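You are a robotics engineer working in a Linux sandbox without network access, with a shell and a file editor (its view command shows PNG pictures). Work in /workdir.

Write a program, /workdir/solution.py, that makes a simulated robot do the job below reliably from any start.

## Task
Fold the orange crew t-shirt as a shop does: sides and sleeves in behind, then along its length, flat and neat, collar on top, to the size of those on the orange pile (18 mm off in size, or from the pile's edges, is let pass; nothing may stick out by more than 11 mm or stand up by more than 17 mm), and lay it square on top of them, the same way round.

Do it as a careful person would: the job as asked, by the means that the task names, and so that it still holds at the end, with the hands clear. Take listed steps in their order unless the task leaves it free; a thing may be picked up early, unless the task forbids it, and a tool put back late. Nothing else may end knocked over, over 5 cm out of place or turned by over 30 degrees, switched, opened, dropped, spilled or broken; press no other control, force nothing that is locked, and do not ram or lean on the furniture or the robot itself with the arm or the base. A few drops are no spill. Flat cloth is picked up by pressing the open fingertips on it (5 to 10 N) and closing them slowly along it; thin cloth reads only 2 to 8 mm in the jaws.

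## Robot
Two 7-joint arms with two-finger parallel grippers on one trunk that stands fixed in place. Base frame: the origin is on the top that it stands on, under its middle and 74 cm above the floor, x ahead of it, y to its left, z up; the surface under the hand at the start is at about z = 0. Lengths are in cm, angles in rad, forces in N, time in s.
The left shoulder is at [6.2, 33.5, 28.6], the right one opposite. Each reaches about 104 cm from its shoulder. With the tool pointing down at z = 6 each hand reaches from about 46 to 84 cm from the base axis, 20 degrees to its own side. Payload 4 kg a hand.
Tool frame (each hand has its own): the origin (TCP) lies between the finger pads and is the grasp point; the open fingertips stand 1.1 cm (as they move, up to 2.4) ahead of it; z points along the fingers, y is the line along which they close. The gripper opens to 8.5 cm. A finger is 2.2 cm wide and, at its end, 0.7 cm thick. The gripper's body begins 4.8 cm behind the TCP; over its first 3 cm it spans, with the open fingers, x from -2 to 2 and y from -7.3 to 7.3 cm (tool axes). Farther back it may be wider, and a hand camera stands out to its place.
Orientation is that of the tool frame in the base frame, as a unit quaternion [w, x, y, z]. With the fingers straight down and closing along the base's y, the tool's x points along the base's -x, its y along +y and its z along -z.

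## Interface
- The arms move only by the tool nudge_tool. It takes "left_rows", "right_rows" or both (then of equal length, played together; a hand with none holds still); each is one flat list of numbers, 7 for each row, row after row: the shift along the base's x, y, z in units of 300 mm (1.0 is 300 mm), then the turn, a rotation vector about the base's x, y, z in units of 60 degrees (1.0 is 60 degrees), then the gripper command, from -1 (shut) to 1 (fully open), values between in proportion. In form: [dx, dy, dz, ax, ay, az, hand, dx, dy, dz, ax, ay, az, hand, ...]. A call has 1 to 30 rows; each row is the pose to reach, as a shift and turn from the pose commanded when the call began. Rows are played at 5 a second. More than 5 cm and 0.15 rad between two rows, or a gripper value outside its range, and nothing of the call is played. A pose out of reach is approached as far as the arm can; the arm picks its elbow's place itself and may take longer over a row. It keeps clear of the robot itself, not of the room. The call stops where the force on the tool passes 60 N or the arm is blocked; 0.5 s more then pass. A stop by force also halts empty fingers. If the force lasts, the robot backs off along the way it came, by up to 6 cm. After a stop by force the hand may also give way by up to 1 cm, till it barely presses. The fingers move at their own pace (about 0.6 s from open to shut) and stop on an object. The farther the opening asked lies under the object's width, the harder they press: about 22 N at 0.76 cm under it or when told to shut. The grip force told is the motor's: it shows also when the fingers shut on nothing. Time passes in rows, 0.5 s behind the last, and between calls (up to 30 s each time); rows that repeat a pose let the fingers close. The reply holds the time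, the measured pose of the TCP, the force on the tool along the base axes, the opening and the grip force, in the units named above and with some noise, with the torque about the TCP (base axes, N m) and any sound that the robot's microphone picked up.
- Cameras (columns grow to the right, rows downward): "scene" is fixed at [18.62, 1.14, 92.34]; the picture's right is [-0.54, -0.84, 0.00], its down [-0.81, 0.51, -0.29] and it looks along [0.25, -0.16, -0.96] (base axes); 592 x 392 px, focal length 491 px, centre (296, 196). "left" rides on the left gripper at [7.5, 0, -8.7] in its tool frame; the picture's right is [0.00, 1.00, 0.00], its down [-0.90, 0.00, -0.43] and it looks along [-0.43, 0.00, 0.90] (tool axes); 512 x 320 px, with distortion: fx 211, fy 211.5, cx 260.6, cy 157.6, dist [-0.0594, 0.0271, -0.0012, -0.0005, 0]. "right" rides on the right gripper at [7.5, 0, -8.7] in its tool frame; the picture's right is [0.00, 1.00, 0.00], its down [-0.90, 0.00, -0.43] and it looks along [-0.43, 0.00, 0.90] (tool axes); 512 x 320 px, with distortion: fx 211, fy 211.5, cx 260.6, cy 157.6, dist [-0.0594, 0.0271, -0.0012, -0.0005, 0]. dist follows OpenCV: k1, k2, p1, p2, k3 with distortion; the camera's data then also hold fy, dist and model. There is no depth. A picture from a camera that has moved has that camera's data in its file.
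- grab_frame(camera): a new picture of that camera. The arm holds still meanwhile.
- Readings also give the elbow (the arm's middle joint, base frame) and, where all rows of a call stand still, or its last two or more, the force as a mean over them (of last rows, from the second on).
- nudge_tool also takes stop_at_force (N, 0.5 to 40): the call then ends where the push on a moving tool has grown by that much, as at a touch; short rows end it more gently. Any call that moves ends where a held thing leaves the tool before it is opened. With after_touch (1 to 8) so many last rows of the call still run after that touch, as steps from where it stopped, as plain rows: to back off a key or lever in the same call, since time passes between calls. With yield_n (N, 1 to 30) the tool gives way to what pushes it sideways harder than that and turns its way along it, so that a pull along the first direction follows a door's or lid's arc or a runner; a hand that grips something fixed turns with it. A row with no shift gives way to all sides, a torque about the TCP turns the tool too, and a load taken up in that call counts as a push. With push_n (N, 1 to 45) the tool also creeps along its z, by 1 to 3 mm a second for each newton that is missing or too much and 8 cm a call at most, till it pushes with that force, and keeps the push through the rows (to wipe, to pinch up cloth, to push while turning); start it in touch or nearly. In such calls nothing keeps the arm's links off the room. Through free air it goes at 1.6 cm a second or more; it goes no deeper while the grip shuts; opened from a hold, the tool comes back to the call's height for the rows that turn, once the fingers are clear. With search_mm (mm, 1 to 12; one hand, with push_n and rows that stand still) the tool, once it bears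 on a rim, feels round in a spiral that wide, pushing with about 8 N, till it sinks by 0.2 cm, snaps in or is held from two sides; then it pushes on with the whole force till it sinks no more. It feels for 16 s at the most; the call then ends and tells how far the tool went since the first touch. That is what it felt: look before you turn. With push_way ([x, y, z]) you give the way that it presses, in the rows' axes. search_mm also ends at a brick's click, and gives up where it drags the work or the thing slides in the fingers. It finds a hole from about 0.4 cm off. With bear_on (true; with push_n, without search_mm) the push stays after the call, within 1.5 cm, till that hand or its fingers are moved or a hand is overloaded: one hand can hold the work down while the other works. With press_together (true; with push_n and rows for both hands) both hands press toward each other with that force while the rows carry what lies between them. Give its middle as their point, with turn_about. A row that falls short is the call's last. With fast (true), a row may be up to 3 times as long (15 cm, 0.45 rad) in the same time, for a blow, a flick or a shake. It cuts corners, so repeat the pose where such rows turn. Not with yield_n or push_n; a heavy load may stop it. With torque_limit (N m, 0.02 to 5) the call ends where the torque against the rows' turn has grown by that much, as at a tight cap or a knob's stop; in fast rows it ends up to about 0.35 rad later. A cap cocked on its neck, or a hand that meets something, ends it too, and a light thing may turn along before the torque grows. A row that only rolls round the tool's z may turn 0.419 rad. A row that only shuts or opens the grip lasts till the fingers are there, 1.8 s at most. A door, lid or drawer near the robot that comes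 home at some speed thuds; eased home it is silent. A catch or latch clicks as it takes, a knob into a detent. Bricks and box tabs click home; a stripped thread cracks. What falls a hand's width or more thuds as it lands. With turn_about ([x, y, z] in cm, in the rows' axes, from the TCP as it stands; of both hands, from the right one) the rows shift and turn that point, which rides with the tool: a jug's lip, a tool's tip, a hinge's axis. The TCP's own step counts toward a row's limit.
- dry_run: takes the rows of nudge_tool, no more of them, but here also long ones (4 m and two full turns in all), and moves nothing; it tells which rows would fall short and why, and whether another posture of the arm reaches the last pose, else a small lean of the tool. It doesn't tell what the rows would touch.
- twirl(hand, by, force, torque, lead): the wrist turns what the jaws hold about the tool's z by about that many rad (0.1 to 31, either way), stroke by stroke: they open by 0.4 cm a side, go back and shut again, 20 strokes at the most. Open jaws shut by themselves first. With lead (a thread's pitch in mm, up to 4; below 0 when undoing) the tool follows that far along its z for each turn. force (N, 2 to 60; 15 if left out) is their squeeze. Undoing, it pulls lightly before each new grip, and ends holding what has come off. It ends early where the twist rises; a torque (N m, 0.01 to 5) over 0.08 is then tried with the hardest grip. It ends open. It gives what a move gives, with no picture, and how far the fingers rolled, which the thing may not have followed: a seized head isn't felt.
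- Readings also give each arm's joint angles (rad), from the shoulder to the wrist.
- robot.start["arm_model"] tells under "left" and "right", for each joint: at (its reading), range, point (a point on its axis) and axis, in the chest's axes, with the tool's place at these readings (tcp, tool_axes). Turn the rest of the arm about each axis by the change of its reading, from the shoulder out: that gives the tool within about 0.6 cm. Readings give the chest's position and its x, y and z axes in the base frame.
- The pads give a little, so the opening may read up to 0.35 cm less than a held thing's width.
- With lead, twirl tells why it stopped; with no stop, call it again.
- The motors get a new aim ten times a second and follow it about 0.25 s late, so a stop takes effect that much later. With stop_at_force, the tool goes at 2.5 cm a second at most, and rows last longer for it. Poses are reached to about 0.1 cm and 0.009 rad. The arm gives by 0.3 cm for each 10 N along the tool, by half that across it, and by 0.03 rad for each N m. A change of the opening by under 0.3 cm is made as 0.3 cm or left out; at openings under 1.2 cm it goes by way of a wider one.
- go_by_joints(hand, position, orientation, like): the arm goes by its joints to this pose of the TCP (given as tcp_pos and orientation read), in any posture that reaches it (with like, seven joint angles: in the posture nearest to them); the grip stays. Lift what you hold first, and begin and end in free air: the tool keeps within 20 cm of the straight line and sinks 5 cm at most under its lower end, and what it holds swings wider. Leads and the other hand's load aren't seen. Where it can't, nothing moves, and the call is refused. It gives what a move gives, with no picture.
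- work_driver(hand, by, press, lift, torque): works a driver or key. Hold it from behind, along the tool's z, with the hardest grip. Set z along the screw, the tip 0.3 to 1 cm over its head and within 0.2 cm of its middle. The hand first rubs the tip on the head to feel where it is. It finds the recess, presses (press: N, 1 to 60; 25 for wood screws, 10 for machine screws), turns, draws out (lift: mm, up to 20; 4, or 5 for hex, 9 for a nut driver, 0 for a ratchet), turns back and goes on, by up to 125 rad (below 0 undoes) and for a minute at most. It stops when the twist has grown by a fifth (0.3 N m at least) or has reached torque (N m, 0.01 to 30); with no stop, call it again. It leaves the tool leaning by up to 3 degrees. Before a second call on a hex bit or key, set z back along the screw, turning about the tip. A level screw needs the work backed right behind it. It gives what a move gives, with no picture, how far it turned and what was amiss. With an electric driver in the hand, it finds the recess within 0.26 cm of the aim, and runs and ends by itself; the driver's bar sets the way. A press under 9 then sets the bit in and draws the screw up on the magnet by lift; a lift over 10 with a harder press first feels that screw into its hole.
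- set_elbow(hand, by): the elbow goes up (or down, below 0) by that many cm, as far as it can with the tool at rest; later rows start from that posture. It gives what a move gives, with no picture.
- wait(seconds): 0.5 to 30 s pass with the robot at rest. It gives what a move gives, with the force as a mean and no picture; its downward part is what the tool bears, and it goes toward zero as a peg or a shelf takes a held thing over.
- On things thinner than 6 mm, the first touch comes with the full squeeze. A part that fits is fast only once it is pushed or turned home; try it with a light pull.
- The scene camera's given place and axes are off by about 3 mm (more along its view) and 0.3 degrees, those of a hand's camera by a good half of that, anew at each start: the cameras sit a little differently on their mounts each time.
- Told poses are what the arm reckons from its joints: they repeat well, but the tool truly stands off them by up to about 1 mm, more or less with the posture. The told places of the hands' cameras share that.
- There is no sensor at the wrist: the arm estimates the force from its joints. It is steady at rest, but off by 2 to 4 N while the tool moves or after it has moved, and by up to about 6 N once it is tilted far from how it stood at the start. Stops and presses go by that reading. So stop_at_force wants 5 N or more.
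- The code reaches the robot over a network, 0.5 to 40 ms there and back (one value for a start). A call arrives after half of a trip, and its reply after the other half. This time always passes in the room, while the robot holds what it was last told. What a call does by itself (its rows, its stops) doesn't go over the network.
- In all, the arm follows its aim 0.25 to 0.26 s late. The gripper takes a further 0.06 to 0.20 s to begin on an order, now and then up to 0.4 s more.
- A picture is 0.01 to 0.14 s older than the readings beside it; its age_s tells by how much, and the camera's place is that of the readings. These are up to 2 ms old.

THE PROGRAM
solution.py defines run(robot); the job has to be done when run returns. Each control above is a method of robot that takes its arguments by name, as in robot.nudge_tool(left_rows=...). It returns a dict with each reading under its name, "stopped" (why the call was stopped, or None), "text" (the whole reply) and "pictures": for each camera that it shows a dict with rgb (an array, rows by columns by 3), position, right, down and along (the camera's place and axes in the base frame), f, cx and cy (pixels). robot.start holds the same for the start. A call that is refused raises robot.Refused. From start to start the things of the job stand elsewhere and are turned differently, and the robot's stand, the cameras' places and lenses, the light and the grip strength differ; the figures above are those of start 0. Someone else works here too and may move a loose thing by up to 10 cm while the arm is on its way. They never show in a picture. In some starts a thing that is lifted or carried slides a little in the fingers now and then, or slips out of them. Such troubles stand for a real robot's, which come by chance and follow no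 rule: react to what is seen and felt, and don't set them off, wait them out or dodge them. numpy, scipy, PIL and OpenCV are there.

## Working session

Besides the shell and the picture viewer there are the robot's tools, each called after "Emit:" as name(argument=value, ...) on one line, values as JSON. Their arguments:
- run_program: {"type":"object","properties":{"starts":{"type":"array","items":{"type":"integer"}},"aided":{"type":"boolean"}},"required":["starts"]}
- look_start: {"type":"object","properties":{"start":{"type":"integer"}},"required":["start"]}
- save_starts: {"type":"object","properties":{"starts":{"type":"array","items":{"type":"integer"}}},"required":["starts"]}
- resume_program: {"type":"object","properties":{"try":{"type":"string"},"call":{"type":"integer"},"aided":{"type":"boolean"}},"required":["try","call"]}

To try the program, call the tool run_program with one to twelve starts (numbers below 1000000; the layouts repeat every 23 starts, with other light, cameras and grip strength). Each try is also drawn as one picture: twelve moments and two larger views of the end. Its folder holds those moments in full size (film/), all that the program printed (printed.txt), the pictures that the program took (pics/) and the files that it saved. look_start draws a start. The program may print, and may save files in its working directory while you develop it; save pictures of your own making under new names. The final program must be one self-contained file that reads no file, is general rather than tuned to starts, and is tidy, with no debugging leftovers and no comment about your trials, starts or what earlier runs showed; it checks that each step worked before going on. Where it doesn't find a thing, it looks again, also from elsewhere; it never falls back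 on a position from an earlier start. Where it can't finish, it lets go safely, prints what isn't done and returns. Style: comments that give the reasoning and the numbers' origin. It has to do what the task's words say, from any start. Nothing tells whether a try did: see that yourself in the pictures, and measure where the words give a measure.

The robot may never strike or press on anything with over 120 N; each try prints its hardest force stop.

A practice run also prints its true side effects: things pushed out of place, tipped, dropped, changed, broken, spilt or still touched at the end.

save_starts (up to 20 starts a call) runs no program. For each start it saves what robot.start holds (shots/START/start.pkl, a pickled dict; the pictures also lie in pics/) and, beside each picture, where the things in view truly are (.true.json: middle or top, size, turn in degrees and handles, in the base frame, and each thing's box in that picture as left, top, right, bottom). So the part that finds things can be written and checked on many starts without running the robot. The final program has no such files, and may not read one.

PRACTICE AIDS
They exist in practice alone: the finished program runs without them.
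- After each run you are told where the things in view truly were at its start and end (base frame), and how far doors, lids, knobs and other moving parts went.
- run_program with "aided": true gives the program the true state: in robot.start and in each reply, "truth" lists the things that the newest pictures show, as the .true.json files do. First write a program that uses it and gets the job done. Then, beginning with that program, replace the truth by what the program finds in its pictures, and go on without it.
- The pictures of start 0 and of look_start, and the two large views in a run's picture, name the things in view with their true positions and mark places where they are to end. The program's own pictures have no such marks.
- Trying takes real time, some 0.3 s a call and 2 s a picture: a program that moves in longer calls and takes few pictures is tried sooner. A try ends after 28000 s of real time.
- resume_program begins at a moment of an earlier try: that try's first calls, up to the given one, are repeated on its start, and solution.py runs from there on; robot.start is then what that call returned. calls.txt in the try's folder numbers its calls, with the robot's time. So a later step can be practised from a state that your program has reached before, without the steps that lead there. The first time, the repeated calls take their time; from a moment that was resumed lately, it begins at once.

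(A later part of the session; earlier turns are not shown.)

```bash
cd /workdir; cat src/h_pile.py; cat dev/dbg.py dev/dbg2.py; cat dev/seq.sh dev/lg.sh
```

```text
    # Onto the pile. Often only one hand reaches it, and from one hand the folded shirt cannot
    # hang without falling open. So it is slid to a berth beside the pile and drawn up from there.

    def see_folded(self, centre, base):
        """A folded shirt that lies on the height `base`: its view, the frame of its print,
        and how well that matches. Its outline is 1.5 cm, its print 2.3 cm over the base."""
        picture = self.picture_of(centre, 42)
        views = [TopView([picture], self.bench, centre, 30, base + z, None if base else self.bench.pile.box(1.5)) for z in (1.5, 2.3)]
        if not views[0].cloth.any() or not views[1].cloth.any():
            raise Trouble("the folded shirt is not in sight")
        return views[0], *find_print(views[1], norm(views[1].grid.xy - centre) < 18)

    def see_packet(self, centre):
        """The folded shirt on the top: its slab, and its print's place in that; None if
        it is not neat or not of the pile's size."""
        for _ in range(2):
            view, marks, match = self.see_folded(centre, 0.0)
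            cloth = Cloth(view, self.bench)
            if norm(cloth.centre - centre) < 5 and match > 0.85:
                break
            centre = cloth.centre
        packet = fit_slab(view, Slab(cloth.centre, marks.first, SLAB_SIZE, 2.3))
        off, out = np.abs(packet.size - self.bench.pile.size).max(), packet.distance(cloth.rim).max()
        self.show(cloth, "packet", [packet.corners()])
        self.note("packet", packet.centre, round(bearing(packet.first)), packet.size, round(out, 1), round(match, 2), packet.local(marks.origin), round(wrap(bearing(marks.first) - bearing(packet.first)), 1), round(cloth.area / packet.size.prod(), 2))
        if match < 0.85 or off > self.leeway() or out > 1.0 or cloth.area < 0.85 * packet.size.prod():
            return None
        return packet, packet.local(marks.origin)

    def close_pictures(self, slab):
        """Six pictures of a folded shirt from 27 cm over it, with one hand that does not
        turn between them, so that the error of its camera's mount drops out."""
        rig = self.rig

        def ways(i):
            found = []
            for price, [(p, r)], _ in view_ways(rig.arms[HANDS[i]], slab.centre, slab.top + 27):
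                across = unit(r[:2, 1])
                shifts = [a * across + b * left_of(across) for a, b in ((-8, -5), (0, -5), (8, -5), (8, 5), (0, 5), (-8, 5))]
                found.append((price, [(p + at(shift), r) for shift in shifts], None))
            return {HANDS[i]: found}

        i, plan = rig.choose([0.2 * rig.reach(h, slab.centre) for h in HANDS], ways)
        rig.begin(plan)
        pictures = []
        for k in range(len(plan)):
            if k:
                rig.withdraw(plan.leg(k))
            pictures.append(rig.picture(HANDS[i]))
        return pictures

    def leeway(self):
        """Of the 1.8 cm that the task lets pass, a part is kept back for errors of measure."""
        return min(1.4 + 0.1 * self.tucks, 1.8)

    def plan_pull(self, packet):
        """The plan for drawing the packet onto the pile by the middle of its nearer side.
        It follows the hand like a cart with its axle TAIL behind, so that axle is led along
        a smooth curve. The plan's `bend` sums up how much that curve turns."""
        pile = self.bench.pile
        side = np.sign((pile.centre - packet.centre) @ pile.second)
        out, end = side * packet.second, side * pile.second
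        hold = Hold(packet.world((-PULL_GRIP, side * packet.size[1] / 2)), out, self.bite, self.bite + 2.5)
        goal = pile.world(packet.local(hold.spots(0)[1]))
        first, last = hold.spots(0)[1] - TAIL * out, goal - TAIL * end
        length = norm(last - first)
        a, b = (wrap(bearing(last - first) - bearing(way)) for way in (out, end))
        curve = interpolate.CubicHermiteSpline((0, 1), (first, last), (out * length, end * length))

        # Stops as (share of the curve, cm ahead of it, height). 6.6 cm over the pile the drooping
        # corners just clear its edge; held higher, the packet curls.
        stops = [(0.02, 0, 4)] + [(f, -f, pile.top + 6.6) for f in np.linspace(0.08, 1, 6)] + [(1, 0, pile.top + 1)]

        def ways(i):
            """The edge lies down best from fingers that trail; a wall or the arm's reach may forbid it."""
            found = []
            for trail, aside, flip in itertools.product(PULL_TRAILS, (0, 17, -17, 34, -34), (1, -1)):
                r = tool_down(out * flip, left_of(out) * aside - out * SCOOP)
                p = tips_at(at(hold.spots(0)[0]), r, hold.opening)
                poses = [(p + UP * HOVER, r), (p, r)]
                for f, ahead, z in stops:
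                    way = unit(curve(f, 1))
                    r = tool_down(way * flip, left_of(way) * aside - way * np.interp(f, (0, 0.08), (SCOOP, trail)))
                    poses.append((tips_at(at(curve(f) + (TAIL + ahead) * way, z), r, 0.0), r))
                # Only the outer finger moves as they open; any drag on the upper half would ruck it.
                p = poses[-1][0] + 2.3 * flip * r[:, 1] + 0.3 * r[:, 2]
                poses += [(p, r), (p + at(1.7 * end, 5.6), r), (p + at(0.7 * end, 11), r)]
                found.append(((25 - trail) / 50 + abs(aside) / 100, poses, (0, flip)))
            return {HANDS[i]: found}

        with self.rig.on_pile():
            i, plan = self.rig.choose([0.0, 0.0], ways)
        plan.holds = {HANDS[i]: hold}
        plan.side, plan.bend = side, abs(a) + abs(b) + abs(a + b) + 4 * short(3.5, abs(length - BERTH - 1.5))
        return plan

    def berth(self, size):
        """The best place from which to draw the packet onto the pile, and the bend of that pull."""
        pile = self.bench.pile
        side, turn = (v.ravel() for v in np.meshgrid((1, -1), np.arange(-40, 41, 5)))
        end, axle = bearing(pile.first) + 90 * side, TAIL + self.bite - size[1] / 2
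        centre = pile.centre - axle * heading(end) - BERTH * heading(end - turn / 2) + axle * heading(end - turn)
        berths = facing(centre, bearing(pile.first) - turn)
        outline = along_rim(Slab((0, 0), heading(0), size, 0).corners(), 4.0)
        price = (turn / 20) ** 2 + short(self.slide_room(berths.world(outline)), 2.0) + norm(centre - self.home()) / 20
        for i in np.argsort(price)[:12]:
            try:
                return berths[i], self.plan_pull(Slab(centre[i], berths.first[i], size, 0)).bend
            except Trouble:
                continue
        raise Trouble("no hand reaches the pile")

    def slide_toward(self, packet, berth):
        """Slide the packet to the berth, or to a place on the way. Returns where it is then."""
        bench, pivot = self.bench, np.zeros(2)
        outline = along_rim(packet.local(packet.corners()), 4.0)
        xy = bench.grid.xy[::3, ::3].reshape(-1, 2)
        xy = np.r_[[berth.origin, packet.centre], xy[(bench.room(xy) > 9) & (norm(xy - packet.centre) < 70)]]
        place, share = (v.ravel() for v in np.meshgrid(range(len(xy)), (1, 0.75, 0.5, 0.25, 0)))
        left = (1 - share) * wrap(bearing(berth.first) - bearing(packet.first))
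        goals = facing(xy[place], bearing(berth.first) - left)
        prices = (self.slide_price(goals, berth, pivot, outline) + norm(goals.origin - berth.origin) / 25 + np.abs(left) / 45
                  + short(self.slide_room(goals.world(outline)), min(self.slide_room(berth.world(outline)), 2.0)))
        stays = (norm(goals.origin - packet.centre) < 6) & (np.abs(wrap(bearing(goals.first) - bearing(packet.first))) < 15)
        prices[1:] += 0.5 + 3 * stays[1:]
        plan = self.plan_slide(packet, pivot[None], outline, goals, prices)
        self.slide(plan)
        return plan.frame.origin

    def pull(self, plan):
        rig, (hand,) = self.rig, plan.holds
        self.pinch(plan, leeway=1.5)
        if rig.opening(hand) < 0.42:        # both halves read 0.55 cm or more, the upper one alone 0.3
            self.bite = min(self.bite + 0.6, 5.8)
            raise Trouble("only the upper half was pinched")
        rig.move(*(plan.leg(k) | {"step": 3.0} for k in range(2, len(plan) - 3)))
        self.check_grip(plan.holds)
        rig.withdraw({hand: (*plan.leg(-3)[hand], 5.0), "rows": 4}, plan.leg(-2), {hand: (*plan.leg(-1)[hand], OPEN)})

    def stroke(self, strokes, opening=3.0):
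        """Strokes over the shirt on the pile, each from, to (in the pile's frame) and height."""
        rig, pile = self.rig, self.bench.pile
        stops = [stop for a, b, z in strokes for stop in ((a, 5.5), (a, z), (b, z), (b, 5.5))]

        def ways(i):
            arm, found = rig.arms[HANDS[i]], []
            for closing in heading(bearing(arm.outward(pile.centre)) + np.array([90, -90, 50, -50, 130, -130])):
                poses = []
                for uv, z in [(stops[0][0], 11), *stops, (stops[-1][0], 11)]:
                    xy = pile.world(uv)
                    r = tool_down(closing, arm.easy_lean(at(xy, pile.top + 6), way=left_of(closing), limit=44))
                    poses.append((tips_at(at(xy, pile.top + z), r, opening), r))
                found.append((np.mean([1 + r[2, 2] for _, r in poses]) * 3, poses, None))
            return {HANDS[i]: found}

        with rig.on_pile():
            i, plan = rig.choose([rig.reach(h, pile.centre) for h in HANDS], ways)
        rig.begin(plan)
        legs = [{HANDS[i]: (*plan.leg(k)[HANDS[i]], opening), "rows": 2 if k % 4 in (2, 3) else 1} for k in range(1, len(plan))]
        for k in range(0, len(legs) - 1, 4):
            if rig.play(*legs[k:k + 4]):
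                rig.withdraw(legs[k + 3])
        rig.withdraw(legs[-1], {HANDS[i]: (None, None, OPEN), "rows": 3})

    def pat_down(self):
        """Pat the humps of the shirt on the pile until it is flat or gets no flatter.
        Returns its height map and by how much its highest place stands up."""
        pile = self.bench.pile
        slab, limit = Slab(pile.centre, pile.first, pile.size, pile.top + THICK), pile.size / 2 - 1
        for rounds_left in range(4, -1, -1):
            relief = Relief(self.close_pictures(slab), self.bench, slab)
            humps = relief.humps(slab.top + 0.9)
            # The map rounds off a peak by 0.3 cm.
            stands_up = humps[0][1] + 0.3 - slab.top if humps else 0.0
            self.note("humps", round(stands_up, 2), [(uv.round().tolist(), round(float(z), 1)) for uv, z in humps[:6]], self.rig.robot.truth.get("shirt", {}).get("top_z"))
            if stands_up < 1.45 or not rounds_left:
                return relief, stands_up
            self.stroke([(np.clip(uv, -limit, limit),) * 2 + (0.2,) for uv, _ in humps[:6]])

    def lies_well(self, packet, print_place):
        """Whether the shirt lies flat and square on the pile. Where it stands out over the pile
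        its outline shows that, where it falls short its height. At the collar's end it is too
        thin for that; there the print tells."""
        pile = self.bench.pile
        relief, stands_up = self.pat_down()
        view, marks, match = self.see_folded(pile.centre, pile.top)
        rim = pile.local(view.grid.outline(view.grid.piece(view.grid.morph(view.cloth, cv2.MORPH_OPEN, 0.5), pile.centre)))
        over = np.abs(rim).max(0) - pile.size / 2
        under = pile.size[[0, 1, 1]] / 2 - relief.edges(pile.top + 1.0)
        shift, turn = pile.local(marks.origin) - print_place, wrap(bearing(marks.first) - bearing(pile.first))
        self.show_top(view, "onpile", [pile.corners()])
        self.note("onpile", np.r_[-rim.min(0), rim.max(0)] - np.tile(pile.size / 2, 2), "under", under, "print", pile.local(marks.origin), shift, round(turn, 1), round(match, 2), round(stands_up, 2))
        return (match > 0.85 and abs(turn) < 10 and stands_up < self.leeway() + 0.2
                and max(*over, *under, shift[0] + (pile.size[0] - packet.size[0]) / 2) < self.leeway() + 0.2)

    def show_top(self, *what):
        pass

    def lift_off(self):
        """Take the shirt off the pile again. Returns where to look for it."""
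        pile = self.bench.pile
        with self.rig.on_pile():
            plan = self.plan_lay([ridge_hold(pile.world((-5, 0)), pile.top)], self.lane)
        return self.do_lay(plan)

    def pile_is_bare(self):
        """Whether the print on top of the pile is that of its own top shirt, going by its height."""
        pile = self.bench.pile
        above = self.picture_of(pile.centre, 42)
        aside = self.picture_of(pile.centre, 42, offset=-16 * self.rig.arms[above.camera].outward(pile.centre))
        height, agreement = print_height([above, aside], pile)
        return agreement > 0.8 and height < pile.top + 0.3

    def stack(self, centre):
        """Bring the folded shirt onto the pile. Returns False if it is not fit for that."""
        checked = False
        for _ in range(10):
            found = self.see_packet(centre)
            if found is None:
                break
            packet = found[0]
            if not checked and norm(packet.centre - self.bench.pile.centre) < BERTH + 8:
                checked = self.measure_pile(self.bench.pile.centre)
            berth, bend = self.berth(packet.size)
            plan = attempt(self.plan_pull, packet)
            self.note("berth", berth.origin, round(bearing(berth.first)), round(bend), plan and round(plan.bend))
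            if plan and plan.bend < bend + 14:
                self.note("pull", plan.cost, plan)
                self.dev_relief(packet)
                self.pull(plan)
                self.placed = found
                # The corner that led has lagged by about 2 cm: brush it out lightly (pressed,
                # the cloth is 0.7 cm thick).
                self.stroke([((7, 6.2 * plan.side), (8.3, 7.6 * plan.side), 0.8)])
                return True
            centre = self.slide_toward(packet, berth)
            self.look = centre, None
        return False

    # The whole

    def step(self):
        """Look at the shirt and take it a step on. Returns whether the job is done."""
        if self.placed is not None:
            placed, self.placed = self.placed, None
            if self.lies_well(*placed):
                return True
            self.look, self.name = self.lift_off(), "lane"
        cloth = self.see_shirt(*self.look, name=self.name)
        if cloth is None:
            if self.pile_is_bare():
                raise Lost("the shirt is nowhere on the top")
            self.look, self.name = self.lift_off(), "lane"
            return False
        self.look = cloth.centre, None
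        if cloth.shirt and cloth.area < 700:        # a packet covers 530 cm2, a strip 950
            self.last = None
            if self.stack(cloth.centre):
                return False
            cloth = self.see_shirt(*self.look, name="badpacket") or cloth
        strip = self.as_strip(cloth)
        look = strip and self.fold_length(*strip)
        self.look = look or self.do_lay(self.next_lay(cloth))
        self.name = {None: "strip" if self.slides else "tucked", self.lane: "lane", self.diagonal: "diag", self.side: "side", self.fold: "strip", self.reopen: "reopen"}[self.last]
        return False

    def do(self, steps=70):
        self.look, self.name = (self.survey(), None), "heap"
        self.plan_lays()
        while steps > 0 or self.placed is not None:
            steps -= 1
            try:
                if self.step():
                    return
            except Trouble as why:
                self.note("Trouble", why)
                self.make_safe()
                self.name = "unknown"
        raise Trouble("the shirt would not come out neat enough")
# development helpers, appended to the program's parts
import os, time, pickle, traceback
def log(*a):
    with open('log.txt','a') as f: print(*a,file=f)
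def start_no():
    import re
    return int(re.findall(r'start(\d+)',os.getcwd())[-1])
class Spy:
    def __init__(s,robot):
        s.robot=robot; s.start=robot.start; s.Refused=robot.Refused; s.n=0; s.pics=[]; s.tag=''; s.truth={}; s.last=robot.start; s.t0=time.time()
        s.note(robot.start)
        if 'arm_model' not in s.start:
            log('resumed; keys',list(s.start))
            s.start={**pickle.load(open(f'/workdir/shots/{start_no()%23}/start.pkl','rb')),**s.start}
    def note(s,r):
        for t in r.get('truth',[]) or []:
            if 'crew' in t['name']: s.truth['shirt']=t
            elif 'folded' in t['name'] and t['centre'][2]>2: s.truth['pile']=t
    def __getattr__(s,name):
        f=getattr(s.robot,name)
        def call(**k):
            t=time.time(); s.n+=1
            try: r=f(**k)
            except Exception as e:
                log(f'#{s.n} {name} REFUSED {e}'); raise
            s.note(r)
            if name=='grab_frame':
                s.pics.append((f'#{s.n} {s.tag}',k['camera'],dict(r['pictures'][k['camera']],joints={h:s.last[h+'_joint angles'] for h in HANDS},truth=dict(s.truth))))
                t=s.truth.get('shirt',{})
                log(f'#{s.n} pic[{len(s.pics)-1}] {k["camera"]} {s.tag}',*[t.get(x) for x in('own_corners','neck','lies_open','top_z')])
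            elif 'time' in r:
                s.last=r
                hs=[h for h in HANDS if h+'_rows' in k or k.get('hand')==h] or HANDS
                log(f'#{s.n} {name[:5]} {s.tag} t={r["time"]} real={time.time()-t:.0f}',*[f"{h[0]}:{np.round(r[h+'_tcp_pos'],1).tolist()} F{r[h+'_wrist_force']} o{r[h+'_opening']}" for h in hs],(r['stopped'] or '')[:110])
            return r
        return call
    def save(s):
        pickle.dump(s.pics,open('pics.pkl','wb')); log('END real',round(time.time()-s.t0),'sim',s.last['time'])
_shown=[0]
def show(grid,rgb,name,marks=(),lines=(),box=None):
    im=np.ascontiguousarray(rgb[::-1,::-1].astype('u1')); k=2 if grid.cell>=.2 and im.shape[0]<400 else 1
    im=cv2.resize(im,None,fx=k,fy=k,interpolation=cv2.INTER_CUBIC)
    def px(p):
        i=(np.asarray(p)[:2]-grid.low)/grid.cell
        return int((grid.shape[1]-.5-i[1])*k),int((grid.shape[0]-.5-i[0])*k)
    for j,l in enumerate(lines): cv2.polylines(im,[np.array([px(p) for p in l])],True,[(0,255,0),(0,255,255),(255,0,255)][j%3],1)
    for j,p in enumerate(marks):
        cv2.circle(im,px(p),3,(0,0,255),-1); cv2.putText(im,str(j),px(p),0,.45,(255,255,255),1)
    _shown[0]+=1
    cv2.imwrite(f'top_{_shown[0]:02d}_{name}.png',im[:,:,::-1])
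def variant():
    import fcntl
    with open('/workdir/dev/queue.txt','r+') as f:
        fcntl.flock(f,fcntl.LOCK_EX); L=f.read().split(); f.seek(0); f.truncate(); f.write(' '.join(L[1:]))
    log('variant',L[:1]); return L[0] if L else 'a'
def plan_pic(self,plan,name,poly=None):
    b=self.bench; k=2; g=b.grid; im=np.stack([(b.depth(g.xy)>0)*(90+90*(b.clearance>0))]*3,-1).astype('u1'); im=np.ascontiguousarray(cv2.resize(im,None,fx=k,fy=k)[::-1,::-1])
    px=lambda p:(int((g.shape[1]-.5-(p[1]-g.low[1]))*k),int((g.shape[0]-.5-(p[0]-g.low[0]))*k))
    cv2.fillPoly(im,[np.array([px(p) for p in b.pile.corners()])],(60,120,200))
    if poly is not None: cv2.polylines(im,[np.array([px(p) for p in poly])],True,(0,0,0),1)
    for h,P in plan.poses.items():
        c=(255,0,0) if h=='left' else (0,0,255); cv2.polylines(im,[np.array([px(p) for p,r in P])],False,c,1); cv2.circle(im,px(P[0][0]),4,c,1); cv2.circle(im,px(max(P,key=lambda t:t[0][2])[0]),3,c,-1)
    _shown[0]+=1; cv2.imwrite(f'plan_{_shown[0]:02d}_{name}.png',im[40:-40,30:-30])
def _note(self,*a):
    if isinstance(a[-1],Plan): plan_pic(self,a[-1],a[0],getattr(self,'poly',None)); a=a[:-1]
    log('NOTE',*[np.round(x,1).tolist() if isinstance(x,(np.ndarray,float)) and np.size(x)>1 else (round(float(x),2) if isinstance(x,float) else x) for x in a],'cpu',round(time.process_time()))
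_states=[]
def mosaic(view):
    P=view.grid.points(view.z); rgb=np.zeros((*view.grid.shape,3)); ws=np.zeros(view.grid.shape)+1e-30
    for p in view.pictures:
        seen,c=p.sample(P,p.rgb); w=seen*(unit(p.eye-P)[...,2]/norm(p.eye-P)*50)**12; rgb+=c*w[...,None]; ws+=w
    return rgb/ws[...,None]
def _show(self,cloth,name,lines=(),marks=None):
    v=cloth.view; t=self.rig.robot.truth.get('shirt'); b=self.bench
    c=np.clip(((cloth.centre-v.grid.low)/v.grid.cell).astype(int),0,None); n=int((40 if cloth.area>620 or 'lane' in name else 22)/v.grid.cell); lo=np.maximum(c-n,0); rgb=mosaic(v)[lo[0]:c[0]+n,lo[1]:c[1]+n]
    g=Grid(v.grid.low+lo*v.grid.cell,v.grid.low+(lo+rgb.shape[:2])*v.grid.cell-1e-6,v.grid.cell)
    k=v.grid.read(np.arange(v.known.size).reshape(v.known.shape).astype('f4'),cloth.rim[cloth.true_edge],0).astype(int)
    full=mosaic(v); full.reshape(-1,3)[k]=(0,255,0); rgb=full[lo[0]:c[0]+n,lo[1]:c[1]+n]
    show(g,rgb,name,(t['own_corners']+[t['neck']] if t else []) if marks is None else marks,[None][:0]+list(lines))
    log('SEE',name,'area',round(cloth.area),'print',round(cloth.print_area),'unseen',cloth.unseen,'centre',np.round(cloth.centre,1))
    spy=self.rig.robot; ids=[[i for i,(_,_,d) in enumerate(spy.pics) if d['rgb'] is p.rgb] for p in v.pictures]
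    _states.append(dict(name=name,pics=[i[0] for i in ids if i],centre=(v.grid.xy[0,0]+v.grid.xy[-1,-1])/2,pile=b.pile.__dict__,normal=b.normal,offset=b.offset,clearance=b.clearance,walls=self.rig.walls,colours=dict(b.colours),truth=t,call=spy.n))
    pickle.dump(_states,open('states.pkl','wb')); pickle.dump(spy.pics,open('pics.pkl','wb'))
Job.note=_note; Job.show=_show
def why(g,ways):
    out=[];T={}
    for h,W in ways.items():
        arm=g.arms[h]; best=None
        for price,poses,note in W:
            for sw in SWIVELS:
                q=arm.postures(poses[0][0][None],poses[0][1][None],np.array([sw])); row=[]
                for k,(p,r) in enumerate(poses):
                    p0,r0=poses[max(k-1,0)]; w=(0,'')
                    for f in(.25,.5,.75,1):
                        goal=p0+(p-p0)*f; q=arm.follow(q,goal[None],(Rotation.from_rotvec(turn_between(r0,r)*f).as_matrix()@r0)[None],3); s=arm.spheres(q)
                        m=np.minimum(q-arm.low,arm.high-q)[0]; wl=g.walls; g.walls=[]; a=g.strain(h,q,s)[0]; g.walls=wl; b=g.strain(h,q,s)[0]-a; j=(short(m,.2)/.15).max()**2
                        c={'j%d'%m.argmin():j,'wall':b,'near':a-j,'miss':3*short(.3,norm(arm.forward(q)[0][0]-goal))}; kk=max(c,key=c.get); w=max(w,(sum(c.values()),kk))
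                    row.append(w)
                if best is None or max(row)[0]<max(best)[0]: best=row; P=poses
        out.append(h+' '+' '.join(f'{k}:{v:.1f}{n}@{np.round(P[k][0]).tolist()}' for k,(v,n) in enumerate(best) if v>.7) if best else h+' noway')
    return ' | '.join(out)
_choose=Rig.choose
def _ch(self,prices,build,*a,**k):
    try: return _choose(self,prices,build,*a,**k)
    except Trouble:
        for i in np.argsort(prices)[[0,3,12,40] if len(prices)>40 else [0]]: log('WHY',round(float(prices[i]),2),why(self,build(i)))
        raise
if os.environ.get('WHY'): Rig.choose=_ch

def _top(self,view,name,lines=()):
    t=self.rig.robot.truth; sh=t.get('shirt'); show(view.grid,mosaic(view),name,sh['own_corners']+[sh['neck']] if sh else [],lines)
    if sh and 'pile' in t:
        P=facing(t['pile']['centre'][:2],t['pile']['yaw']-90)
        log('TRUTH c',P.local(np.array(sh['centre'][:2])).round(1),'top',sh['top_z'],'corners',P.local(np.array(sh['corners'])[:,:2]).round(1).tolist(),'own',P.local(np.array(sh['own_corners']+[sh['neck']])[:,:2]).round(1).tolist(),'pile moved',self.bench.pile.local(P.origin).round(1))
Job.show_top=_top
_reliefs=[]
_close=Job.close_pictures
def close_pictures(self,slab):
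    pics=_close(self,slab); spy=self.rig.robot; base=slab.top-THICK if slab.top>4 else 0.
    _reliefs.append(dict(name='pile' if base else 'table',pics=list(range(len(spy.pics)-6,len(spy.pics))),slab=slab.__dict__,base=base,truth=dict(spy.truth),call=spy.n))
    pickle.dump(_reliefs,open('reliefs.pkl','wb')); pickle.dump(spy.pics,open('pics.pkl','wb'))
    return pics
Job.close_pictures=close_pictures
Job.dev_relief=lambda self,packet:attempt(self.close_pictures,packet)
#!/bin/bash
for d in /workdir/runs/$1*; do s=${d##*start}; echo "== ${d##*/} L$((s%23))"; grep -E "^SEE|NOTE (Trouble|onpile)|RESULT|Error" $d/log.txt | sed 's/ cpu [0-9]*//' | awk '/^SEE/{printf "%s%s/%s ",$2,$4,$6;next}{printf "[%s] ",substr($0,6,110)}END{print ""}'; done
#!/bin/bash
# lg.sh run [pattern]
for d in /workdir/runs/$1*; do s=${d##*start}; echo "== ${d##*/} L$((s%23))"; grep -E "${2:-NOTE|SEE|LEN|SIDE|FIT|WID|STAY|Trouble|Error|WHY|^no|END}" $d/log.txt | sed 's/ cpu [0-9]*//' | cut -c1-${W:-170}; done
```

```bash
cd /workdir; dev/seq.sh 095; cat dev/t45.py dev/t47.py dev/t46.py dev/st.py
```

```text
== 095_start576 L1
heap284/1 lane516/0 lane622/0 lane606/0 lane670/15 lane580/4 lane528/0 lane674/6 diag976/0 lane670/41 lane801/0 lane692/17 lane786/9 diag1117/23 side1163/58 strip947/61 strip949/65 tucked491/48 packet493/52 badpacket493/47 lane525/30 lane765/0 diag1157/0 side949/41 [T not done the shirt would not come out neat enough] 
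== 095_start578 L3
heap299/2 lane654/0 lane752/0 lane622/8 lane614/0 lane601/0 lane679/0 diag1137/0 side965/0 side1160/57 strip951/54 tucked576/55 packet570/54 badpacket574/56 lane536/3 lane581/41 lane641/0 diag1185/0 side1137/59 strip941/60 tucked503/54 packet504/53 packet500/55 packet503/55 badpacket506/52 lane487/3 lane634/0 diag954/0 [T not done the shirt would not come out neat enough] 
== 095_start579 L4
heap301/4 lane542/0 [Trouble the pose was not reached] unknown538/0 lane646/0 lane736/0 diag1158/55 side1108/47 strip894/57 strip901/58 tucked458/52 packet456/50 packet470/51 badpacket476/51 lane492/11 lane500/0 lane579/54 packet556/53 badpacket570/50 side875/49 [Trouble the fingers hold no cloth] unknown324/0 lane569/60 packet545/53 badpacket506/24 lane643/58 packet553/49 badpacket631/43 lane652/33 lane638/47 lane383/17 lane582/0 diag765/36 [Trouble the fingers hold no cloth] [T not done the shirt would not come out neat enough] 
== 095_start581 L6
heap295/4 lane618/0 lane610/0 lane746/4 lane726/0 lane619/0 lane864/38 diag718/5 side933/13 side999/0 side979/48 lane571/0 lane683/0 lane708/0 lane632/0 lane669/0 diag1252/58 side1270/57 strip1013/59 reopen1262/66 side770/0 side765/0 [T not done the shirt would not come out neat enough] 
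== 095_start583 L8
heap300/3 [Trouble stopped in row 5 (left hand): the held thing left the tool; the commanded pose is now the measured one] unknown310/2 lane724/40 lane569/0 lane768/0 [Trouble the fingers hold no cloth] unknown387/4 lane718/20 lane502/34 lane529/5 lane664/17 diag613/2 side991/25 lane628/24 lane714/8 lane546/0 lane573/15 diag690/2 side817/20 [Trouble the pose was not reached] unknown813/20 lane696/14 lane620/0 lane640/0 [T not done the shirt would not come out neat enough] 
== 095_start584 L9
[T not done the pose was not reached] 
== 095_start588 L13
heap299/3 lane641/0 lane736/0 diag1268/56 strip847/68 strip856/65 tucked447/64 packet434/90 packet448/62 [onpile [-0.4, 1.7, -0.7, -0.9] under [-0.1, 1.1, -0.9] print [-0.1, 0.2] [0.3, 0.5] -1.9 0.93 0.0] [T done] 
== 095_start589 L14
heap300/1 lane679/0 lane948/0 diag1300/0 side1380/56 strip972/56 strip966/58 tucked527/62 packet520/61 badpacket527/61 lane520/0 lane706/19 lane736/0 lane703/11 diag1111/57 lane734/31 lane854/0 diag1140/55 side1484/56 strip928/54 reopen1342/56 strip926/57 tucked502/55 packet490/51 packet488/50 packet485/49 [onpile [-0.2, 1.6, -1.0, 0.3] under [1.8, -0.5, -0.6] print [-0.2, -0.0] [0.4, -0.4] -5.8 0.93 1.25] [T done] 
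== 095_start590 L15
heap297/2 lane582/0 lane744/0 lane594/1 diag987/0 side1044/61 strip935/62 strip925/66 strip904/61 tucked488/57 packet500/56 packet502/54 badpacket506/58 lane447/0 lane697/0 lane723/52 diag916/46 side1016/48 strip876/61 reopen1110/50 side1162/28 side798/0 side728/0 lane656/0 lane784/28 [T not done the shirt would not come out neat enough] 
== 095_start593 L18
heap290/2 lane535/0 lane644/0 lane574/51 packet560/47 badpacket569/54 lane584/4 diag816/23 side1063/46 side1296/73 strip894/74 strip891/72 tucked470/59 packet476/54 packet469/65 [Trouble the pose was not reached] lane282/36 lane557/0 lane803/21 diag1067/0 side1128/77 strip926/77 strip989/75 reopen1290/66 lane724/0 [T not done the shirt would not come out neat enough] 
== 095_start595 L20
heap290/2 lane690/0 lane932/0 diag1247/54 side1228/57 strip940/57 strip936/57 tucked475/49 packet470/52 badpacket478/52 lane499/30 lane614/0 diag1108/41 side1163/63 strip882/63 reopen1347/57 side1047/39 side1181/30 side1017/39 lane605/0 lane636/0 lane725/0 lane729/0 lane340/0 [T not done the shirt would not come out neat enough] 
== 095_start596 L21
heap299/2 lane595/0 [Trouble the fingers hold no cloth] unknown596/0 lane541/0 [Trouble the pose was not reached] unknown541/0 lane560/0 lane768/0 diag714/0 side510/0 lane501/11 lane632/0 lane604/0 diag1016/21 side721/37 side547/5 lane642/0 lane665/0 lane578/0 lane574/0 diag1021/7 side914/0 side616/0 [T not done the shirt would not come out neat enough] 
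from st import *
def reliefs(pattern):
    for d in sorted(x for p in pattern.split(',') for x in glob.glob('/workdir/runs/'+p)):
        if not os.path.exists(d+'/reliefs.pkl'): continue
        P=pickle.load(open(d+'/pics.pkl','rb')); n=int(d.split('start')[-1])
        for k,s in enumerate(pickle.load(open(d+'/reliefs.pkl','rb'))):
            p=s['slab']; yield f"{d.split('/')[-1][:3]}s{n}.{k}{s['name']}",Slab(p['centre'],p['along'],p['size'],p['top']),s,[Picture(P[i][2],P[i][1],{}) for i in s['pics']]
def panel(name,slab,s,pics,g,h,q,W=380):
    xy=slab.world(g.xy.reshape(-1,2)).reshape(*g.shape,2); P=np.concatenate([xy,ndimage.median_filter(h,5)[...,None]],-1)
    S=[p.sample(P,p.rgb) for p in pics]; rgb=sum(a[...,None]*b.astype('f4') for a,b in S)/np.maximum(sum(a*1. for a,b in S),1)[...,None]
    ims=[rgb[...,::-1].astype('u1'),cv2.applyColorMap(np.clip((h-s['base']+.5)/5*255,0,255).astype('u1'),cv2.COLORMAP_TURBO),cv2.cvtColor(np.clip(q*255,0,255).astype('u1'),cv2.COLOR_GRAY2BGR)]
    ims=[cv2.resize(x,(W,W)) for x in ims]; a,b=(W/2*(1+k*slab.size[::-1]/2/-g.low[::-1]) for k in(-1,1))
    for x in ims: cv2.rectangle(x,a.astype(int),b.astype(int),(255,255,255),1)
    cv2.putText(ims[0],f"{name} top {s['truth']['shirt']['top_z']}",(3,13),0,.45,(0,255,255),1)
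    return ims
class B:
    def room(s,xy): return 5+0*xy[...,0]
if __name__=='__main__':
  ims=[]
  for name,slab,s,pics in reliefs(sys.argv[1]):
    if len(sys.argv)>3 and not re.search(sys.argv[3],name): continue
    t=time.time(); R=Relief(pics,B(),slab); base=s['base']; H=R.humps(base+2.5)
    print(name,round(time.time()-t,1),'true',s['truth']['shirt']['top_z'],[(uv.round().tolist(),round(float(h),1)) for uv,h in H[:3]],'edges',(R.edges(base+1.)-slab.size[[0,1,1]]/2).round(1),'q',np.median(R.agreement[30:-30,30:-30]).round(2),flush=True)
    ims+=panel(name,slab,s,pics,R.grid,R.height,R.agreement,int(sys.argv[2]))[:2]
  sheet(ims,4 if len(ims)<9 else 8)
from st import *
prev=None
for name,j,s,c in cloths(sys.argv[1],['strip','tucked']):
    if s['name']=='tucked' and prev and prev[1].shirt:
        d=glob.glob(f"/workdir/runs/{name[:3]}_start{name[4:7]}")[0]; L=open(d+'/log.txt').read().split('\n'); k=int(re.match(r'\d+',name[8:])[0])
        i=[n for n,l in enumerate(L) if l.startswith('SEE')][k]; tk=[l for l in L[:i] if l.startswith('NOTE tuck')][-1].split(); pk=[l for l in L[i:] if l.startswith('NOTE packet')][:1]
        st,ln,sd=prev[1].strip(); w=sd[:,1]-sd[:,0]; P=st.local(np.array(prev[2]['truth']['own_corners'])[:,:2])
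        f=facing(c.centre,bearing(st.first)); sd2=c.sides(f,np.array([-9,-5,0,4,7.])); Q=f.local(np.array(s['truth']['own_corners']+[s['truth']['neck']])[:,:2])
        print(name[:10],'lead',tk[-4],'strip',w[[2,20,32,39]].round(1),'-> ',(sd2[:,1]-sd2[:,0]).round(1),re.findall(r'\[.*?\]',pk[0])[1] if pk else '','top',s['truth']['top_z'],'slv',P[2:,1].round(0),Q[2:4,1].round(0),'hem',P[:2,1].round(0),Q[:2,1].round(0),'u',Q[[0,1,4],0].round(1))
    prev=name,c,s
from st import *
ims=[]
for name,j,s,c in cloths(sys.argv[1],sys.argv[2].split(',')):
    t=s['truth']; ims.append(tile(c,f"{name}\ntop {t['top_z']}",[],t['own_corners']+[t['neck']],half=int(sys.argv[3]),W=int(sys.argv[4])))
sheet(ims,int(sys.argv[5]))
# load recorded states as Cloth objects
import sys,glob,pickle,os,re,numpy as np,cv2
sys.path.insert(0,'/workdir/dev')
import builtins
ns={}; exec(compile(''.join(open(f).read() for f in sorted(glob.glob('/workdir/src/[a-y]_*.py')))+open('/workdir/dev/dbg.py').read()+open('/workdir/dev/dbg2.py').read(),'src','exec'),ns)
globals().update({k:v for k,v in ns.items() if k[0]!='_'})
class Fake:
    def __init__(s,n): s.start=pickle.load(open(f'/workdir/shots/{n%23}/start.pkl','rb'))
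def states(pattern,names=None):
    for d in sorted(x for p in pattern.split(',') for x in glob.glob('/workdir/runs/'+p)):
        if not os.path.exists(d+'/states.pkl'): continue
        S=pickle.load(open(d+'/states.pkl','rb')); P=pickle.load(open(d+'/pics.pkl','rb')); n=int(d.split('start')[-1])
        for k,s in enumerate(S):
            if names and not any(s['name'].startswith(x) for x in names): continue
            j=Job(Fake(n)); b=j.bench; p=s['pile']; b.pile=Slab(p['centre'],p['along'],p['size'],p['top']); b.normal=s['normal']; b.along=left_of(b.normal); b.offset=s['offset']; b.clearance=s['clearance']; j.rig.walls=s['walls']; b.colours=s['colours']
            pics=[Picture(P[i][2],P[i][1],{h:j.rig.arms[h].spheres(np.array([P[i][2]['joints'][h]]))[0] for h in HANDS}) for i in s['pics']]
            yield f"{d.split('/')[-1][:3]}s{n}.{k}{s['name']}",j,s,pics
def cloths(pattern,names=None):
    for name,j,s,pics in states(pattern,names):
        yield name,j,s,Cloth(TopView(pics,j.bench,s['centre'],55,.5,j.bench.pile.box(1.5)),j.bench)
def tile(c,name,lines=(),marks=(),W=330,half=38,view=None,centre=None):
    v=view or c.view; g=v.grid; centre=c.centre if centre is None else centre; rgb=np.pad(mosaic(v),((200,200),(200,200),(0,0))); i=((centre-g.low)/g.cell).astype(int)+200; n=int(half/g.cell)
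    im=cv2.resize(rgb[i[0]-n:i[0]+n,i[1]-n:i[1]+n][::-1,::-1,::-1].astype('u1'),(W,W),interpolation=cv2.INTER_AREA if W<2*n else cv2.INTER_CUBIC); c0=g.low+(i-200-.5)*g.cell
    px=lambda p:(int(round(W/2-(p[1]-c0[1])*W/2/half)),int(round(W/2-(p[0]-c0[0])*W/2/half)))
    for k,l in enumerate(lines): cv2.polylines(im,[np.array([px(p) for p in l])],False,[(0,255,0),(255,255,0),(255,0,255)][k%3],1)
    for k,p in enumerate(marks): cv2.circle(im,px(p),3,(255,0,0),-1); cv2.putText(im,str(k),px(p),0,.45,(255,255,255),1)
    for r,t in enumerate(name.split('\n')): cv2.putText(im,t,(3,13+15*r),0,.45,(0,0,0),3); cv2.putText(im,t,(3,13+15*r),0,.45,(0,255,255),1)
    return im
def sheet(ims,c=6):
    while len(ims)%c: ims.append(ims[0]*0)
    cv2.imwrite('/workdir/dev/v.png',np.vstack([np.hstack(ims[i:i+c]) for i in range(0,len(ims),c)]))
```

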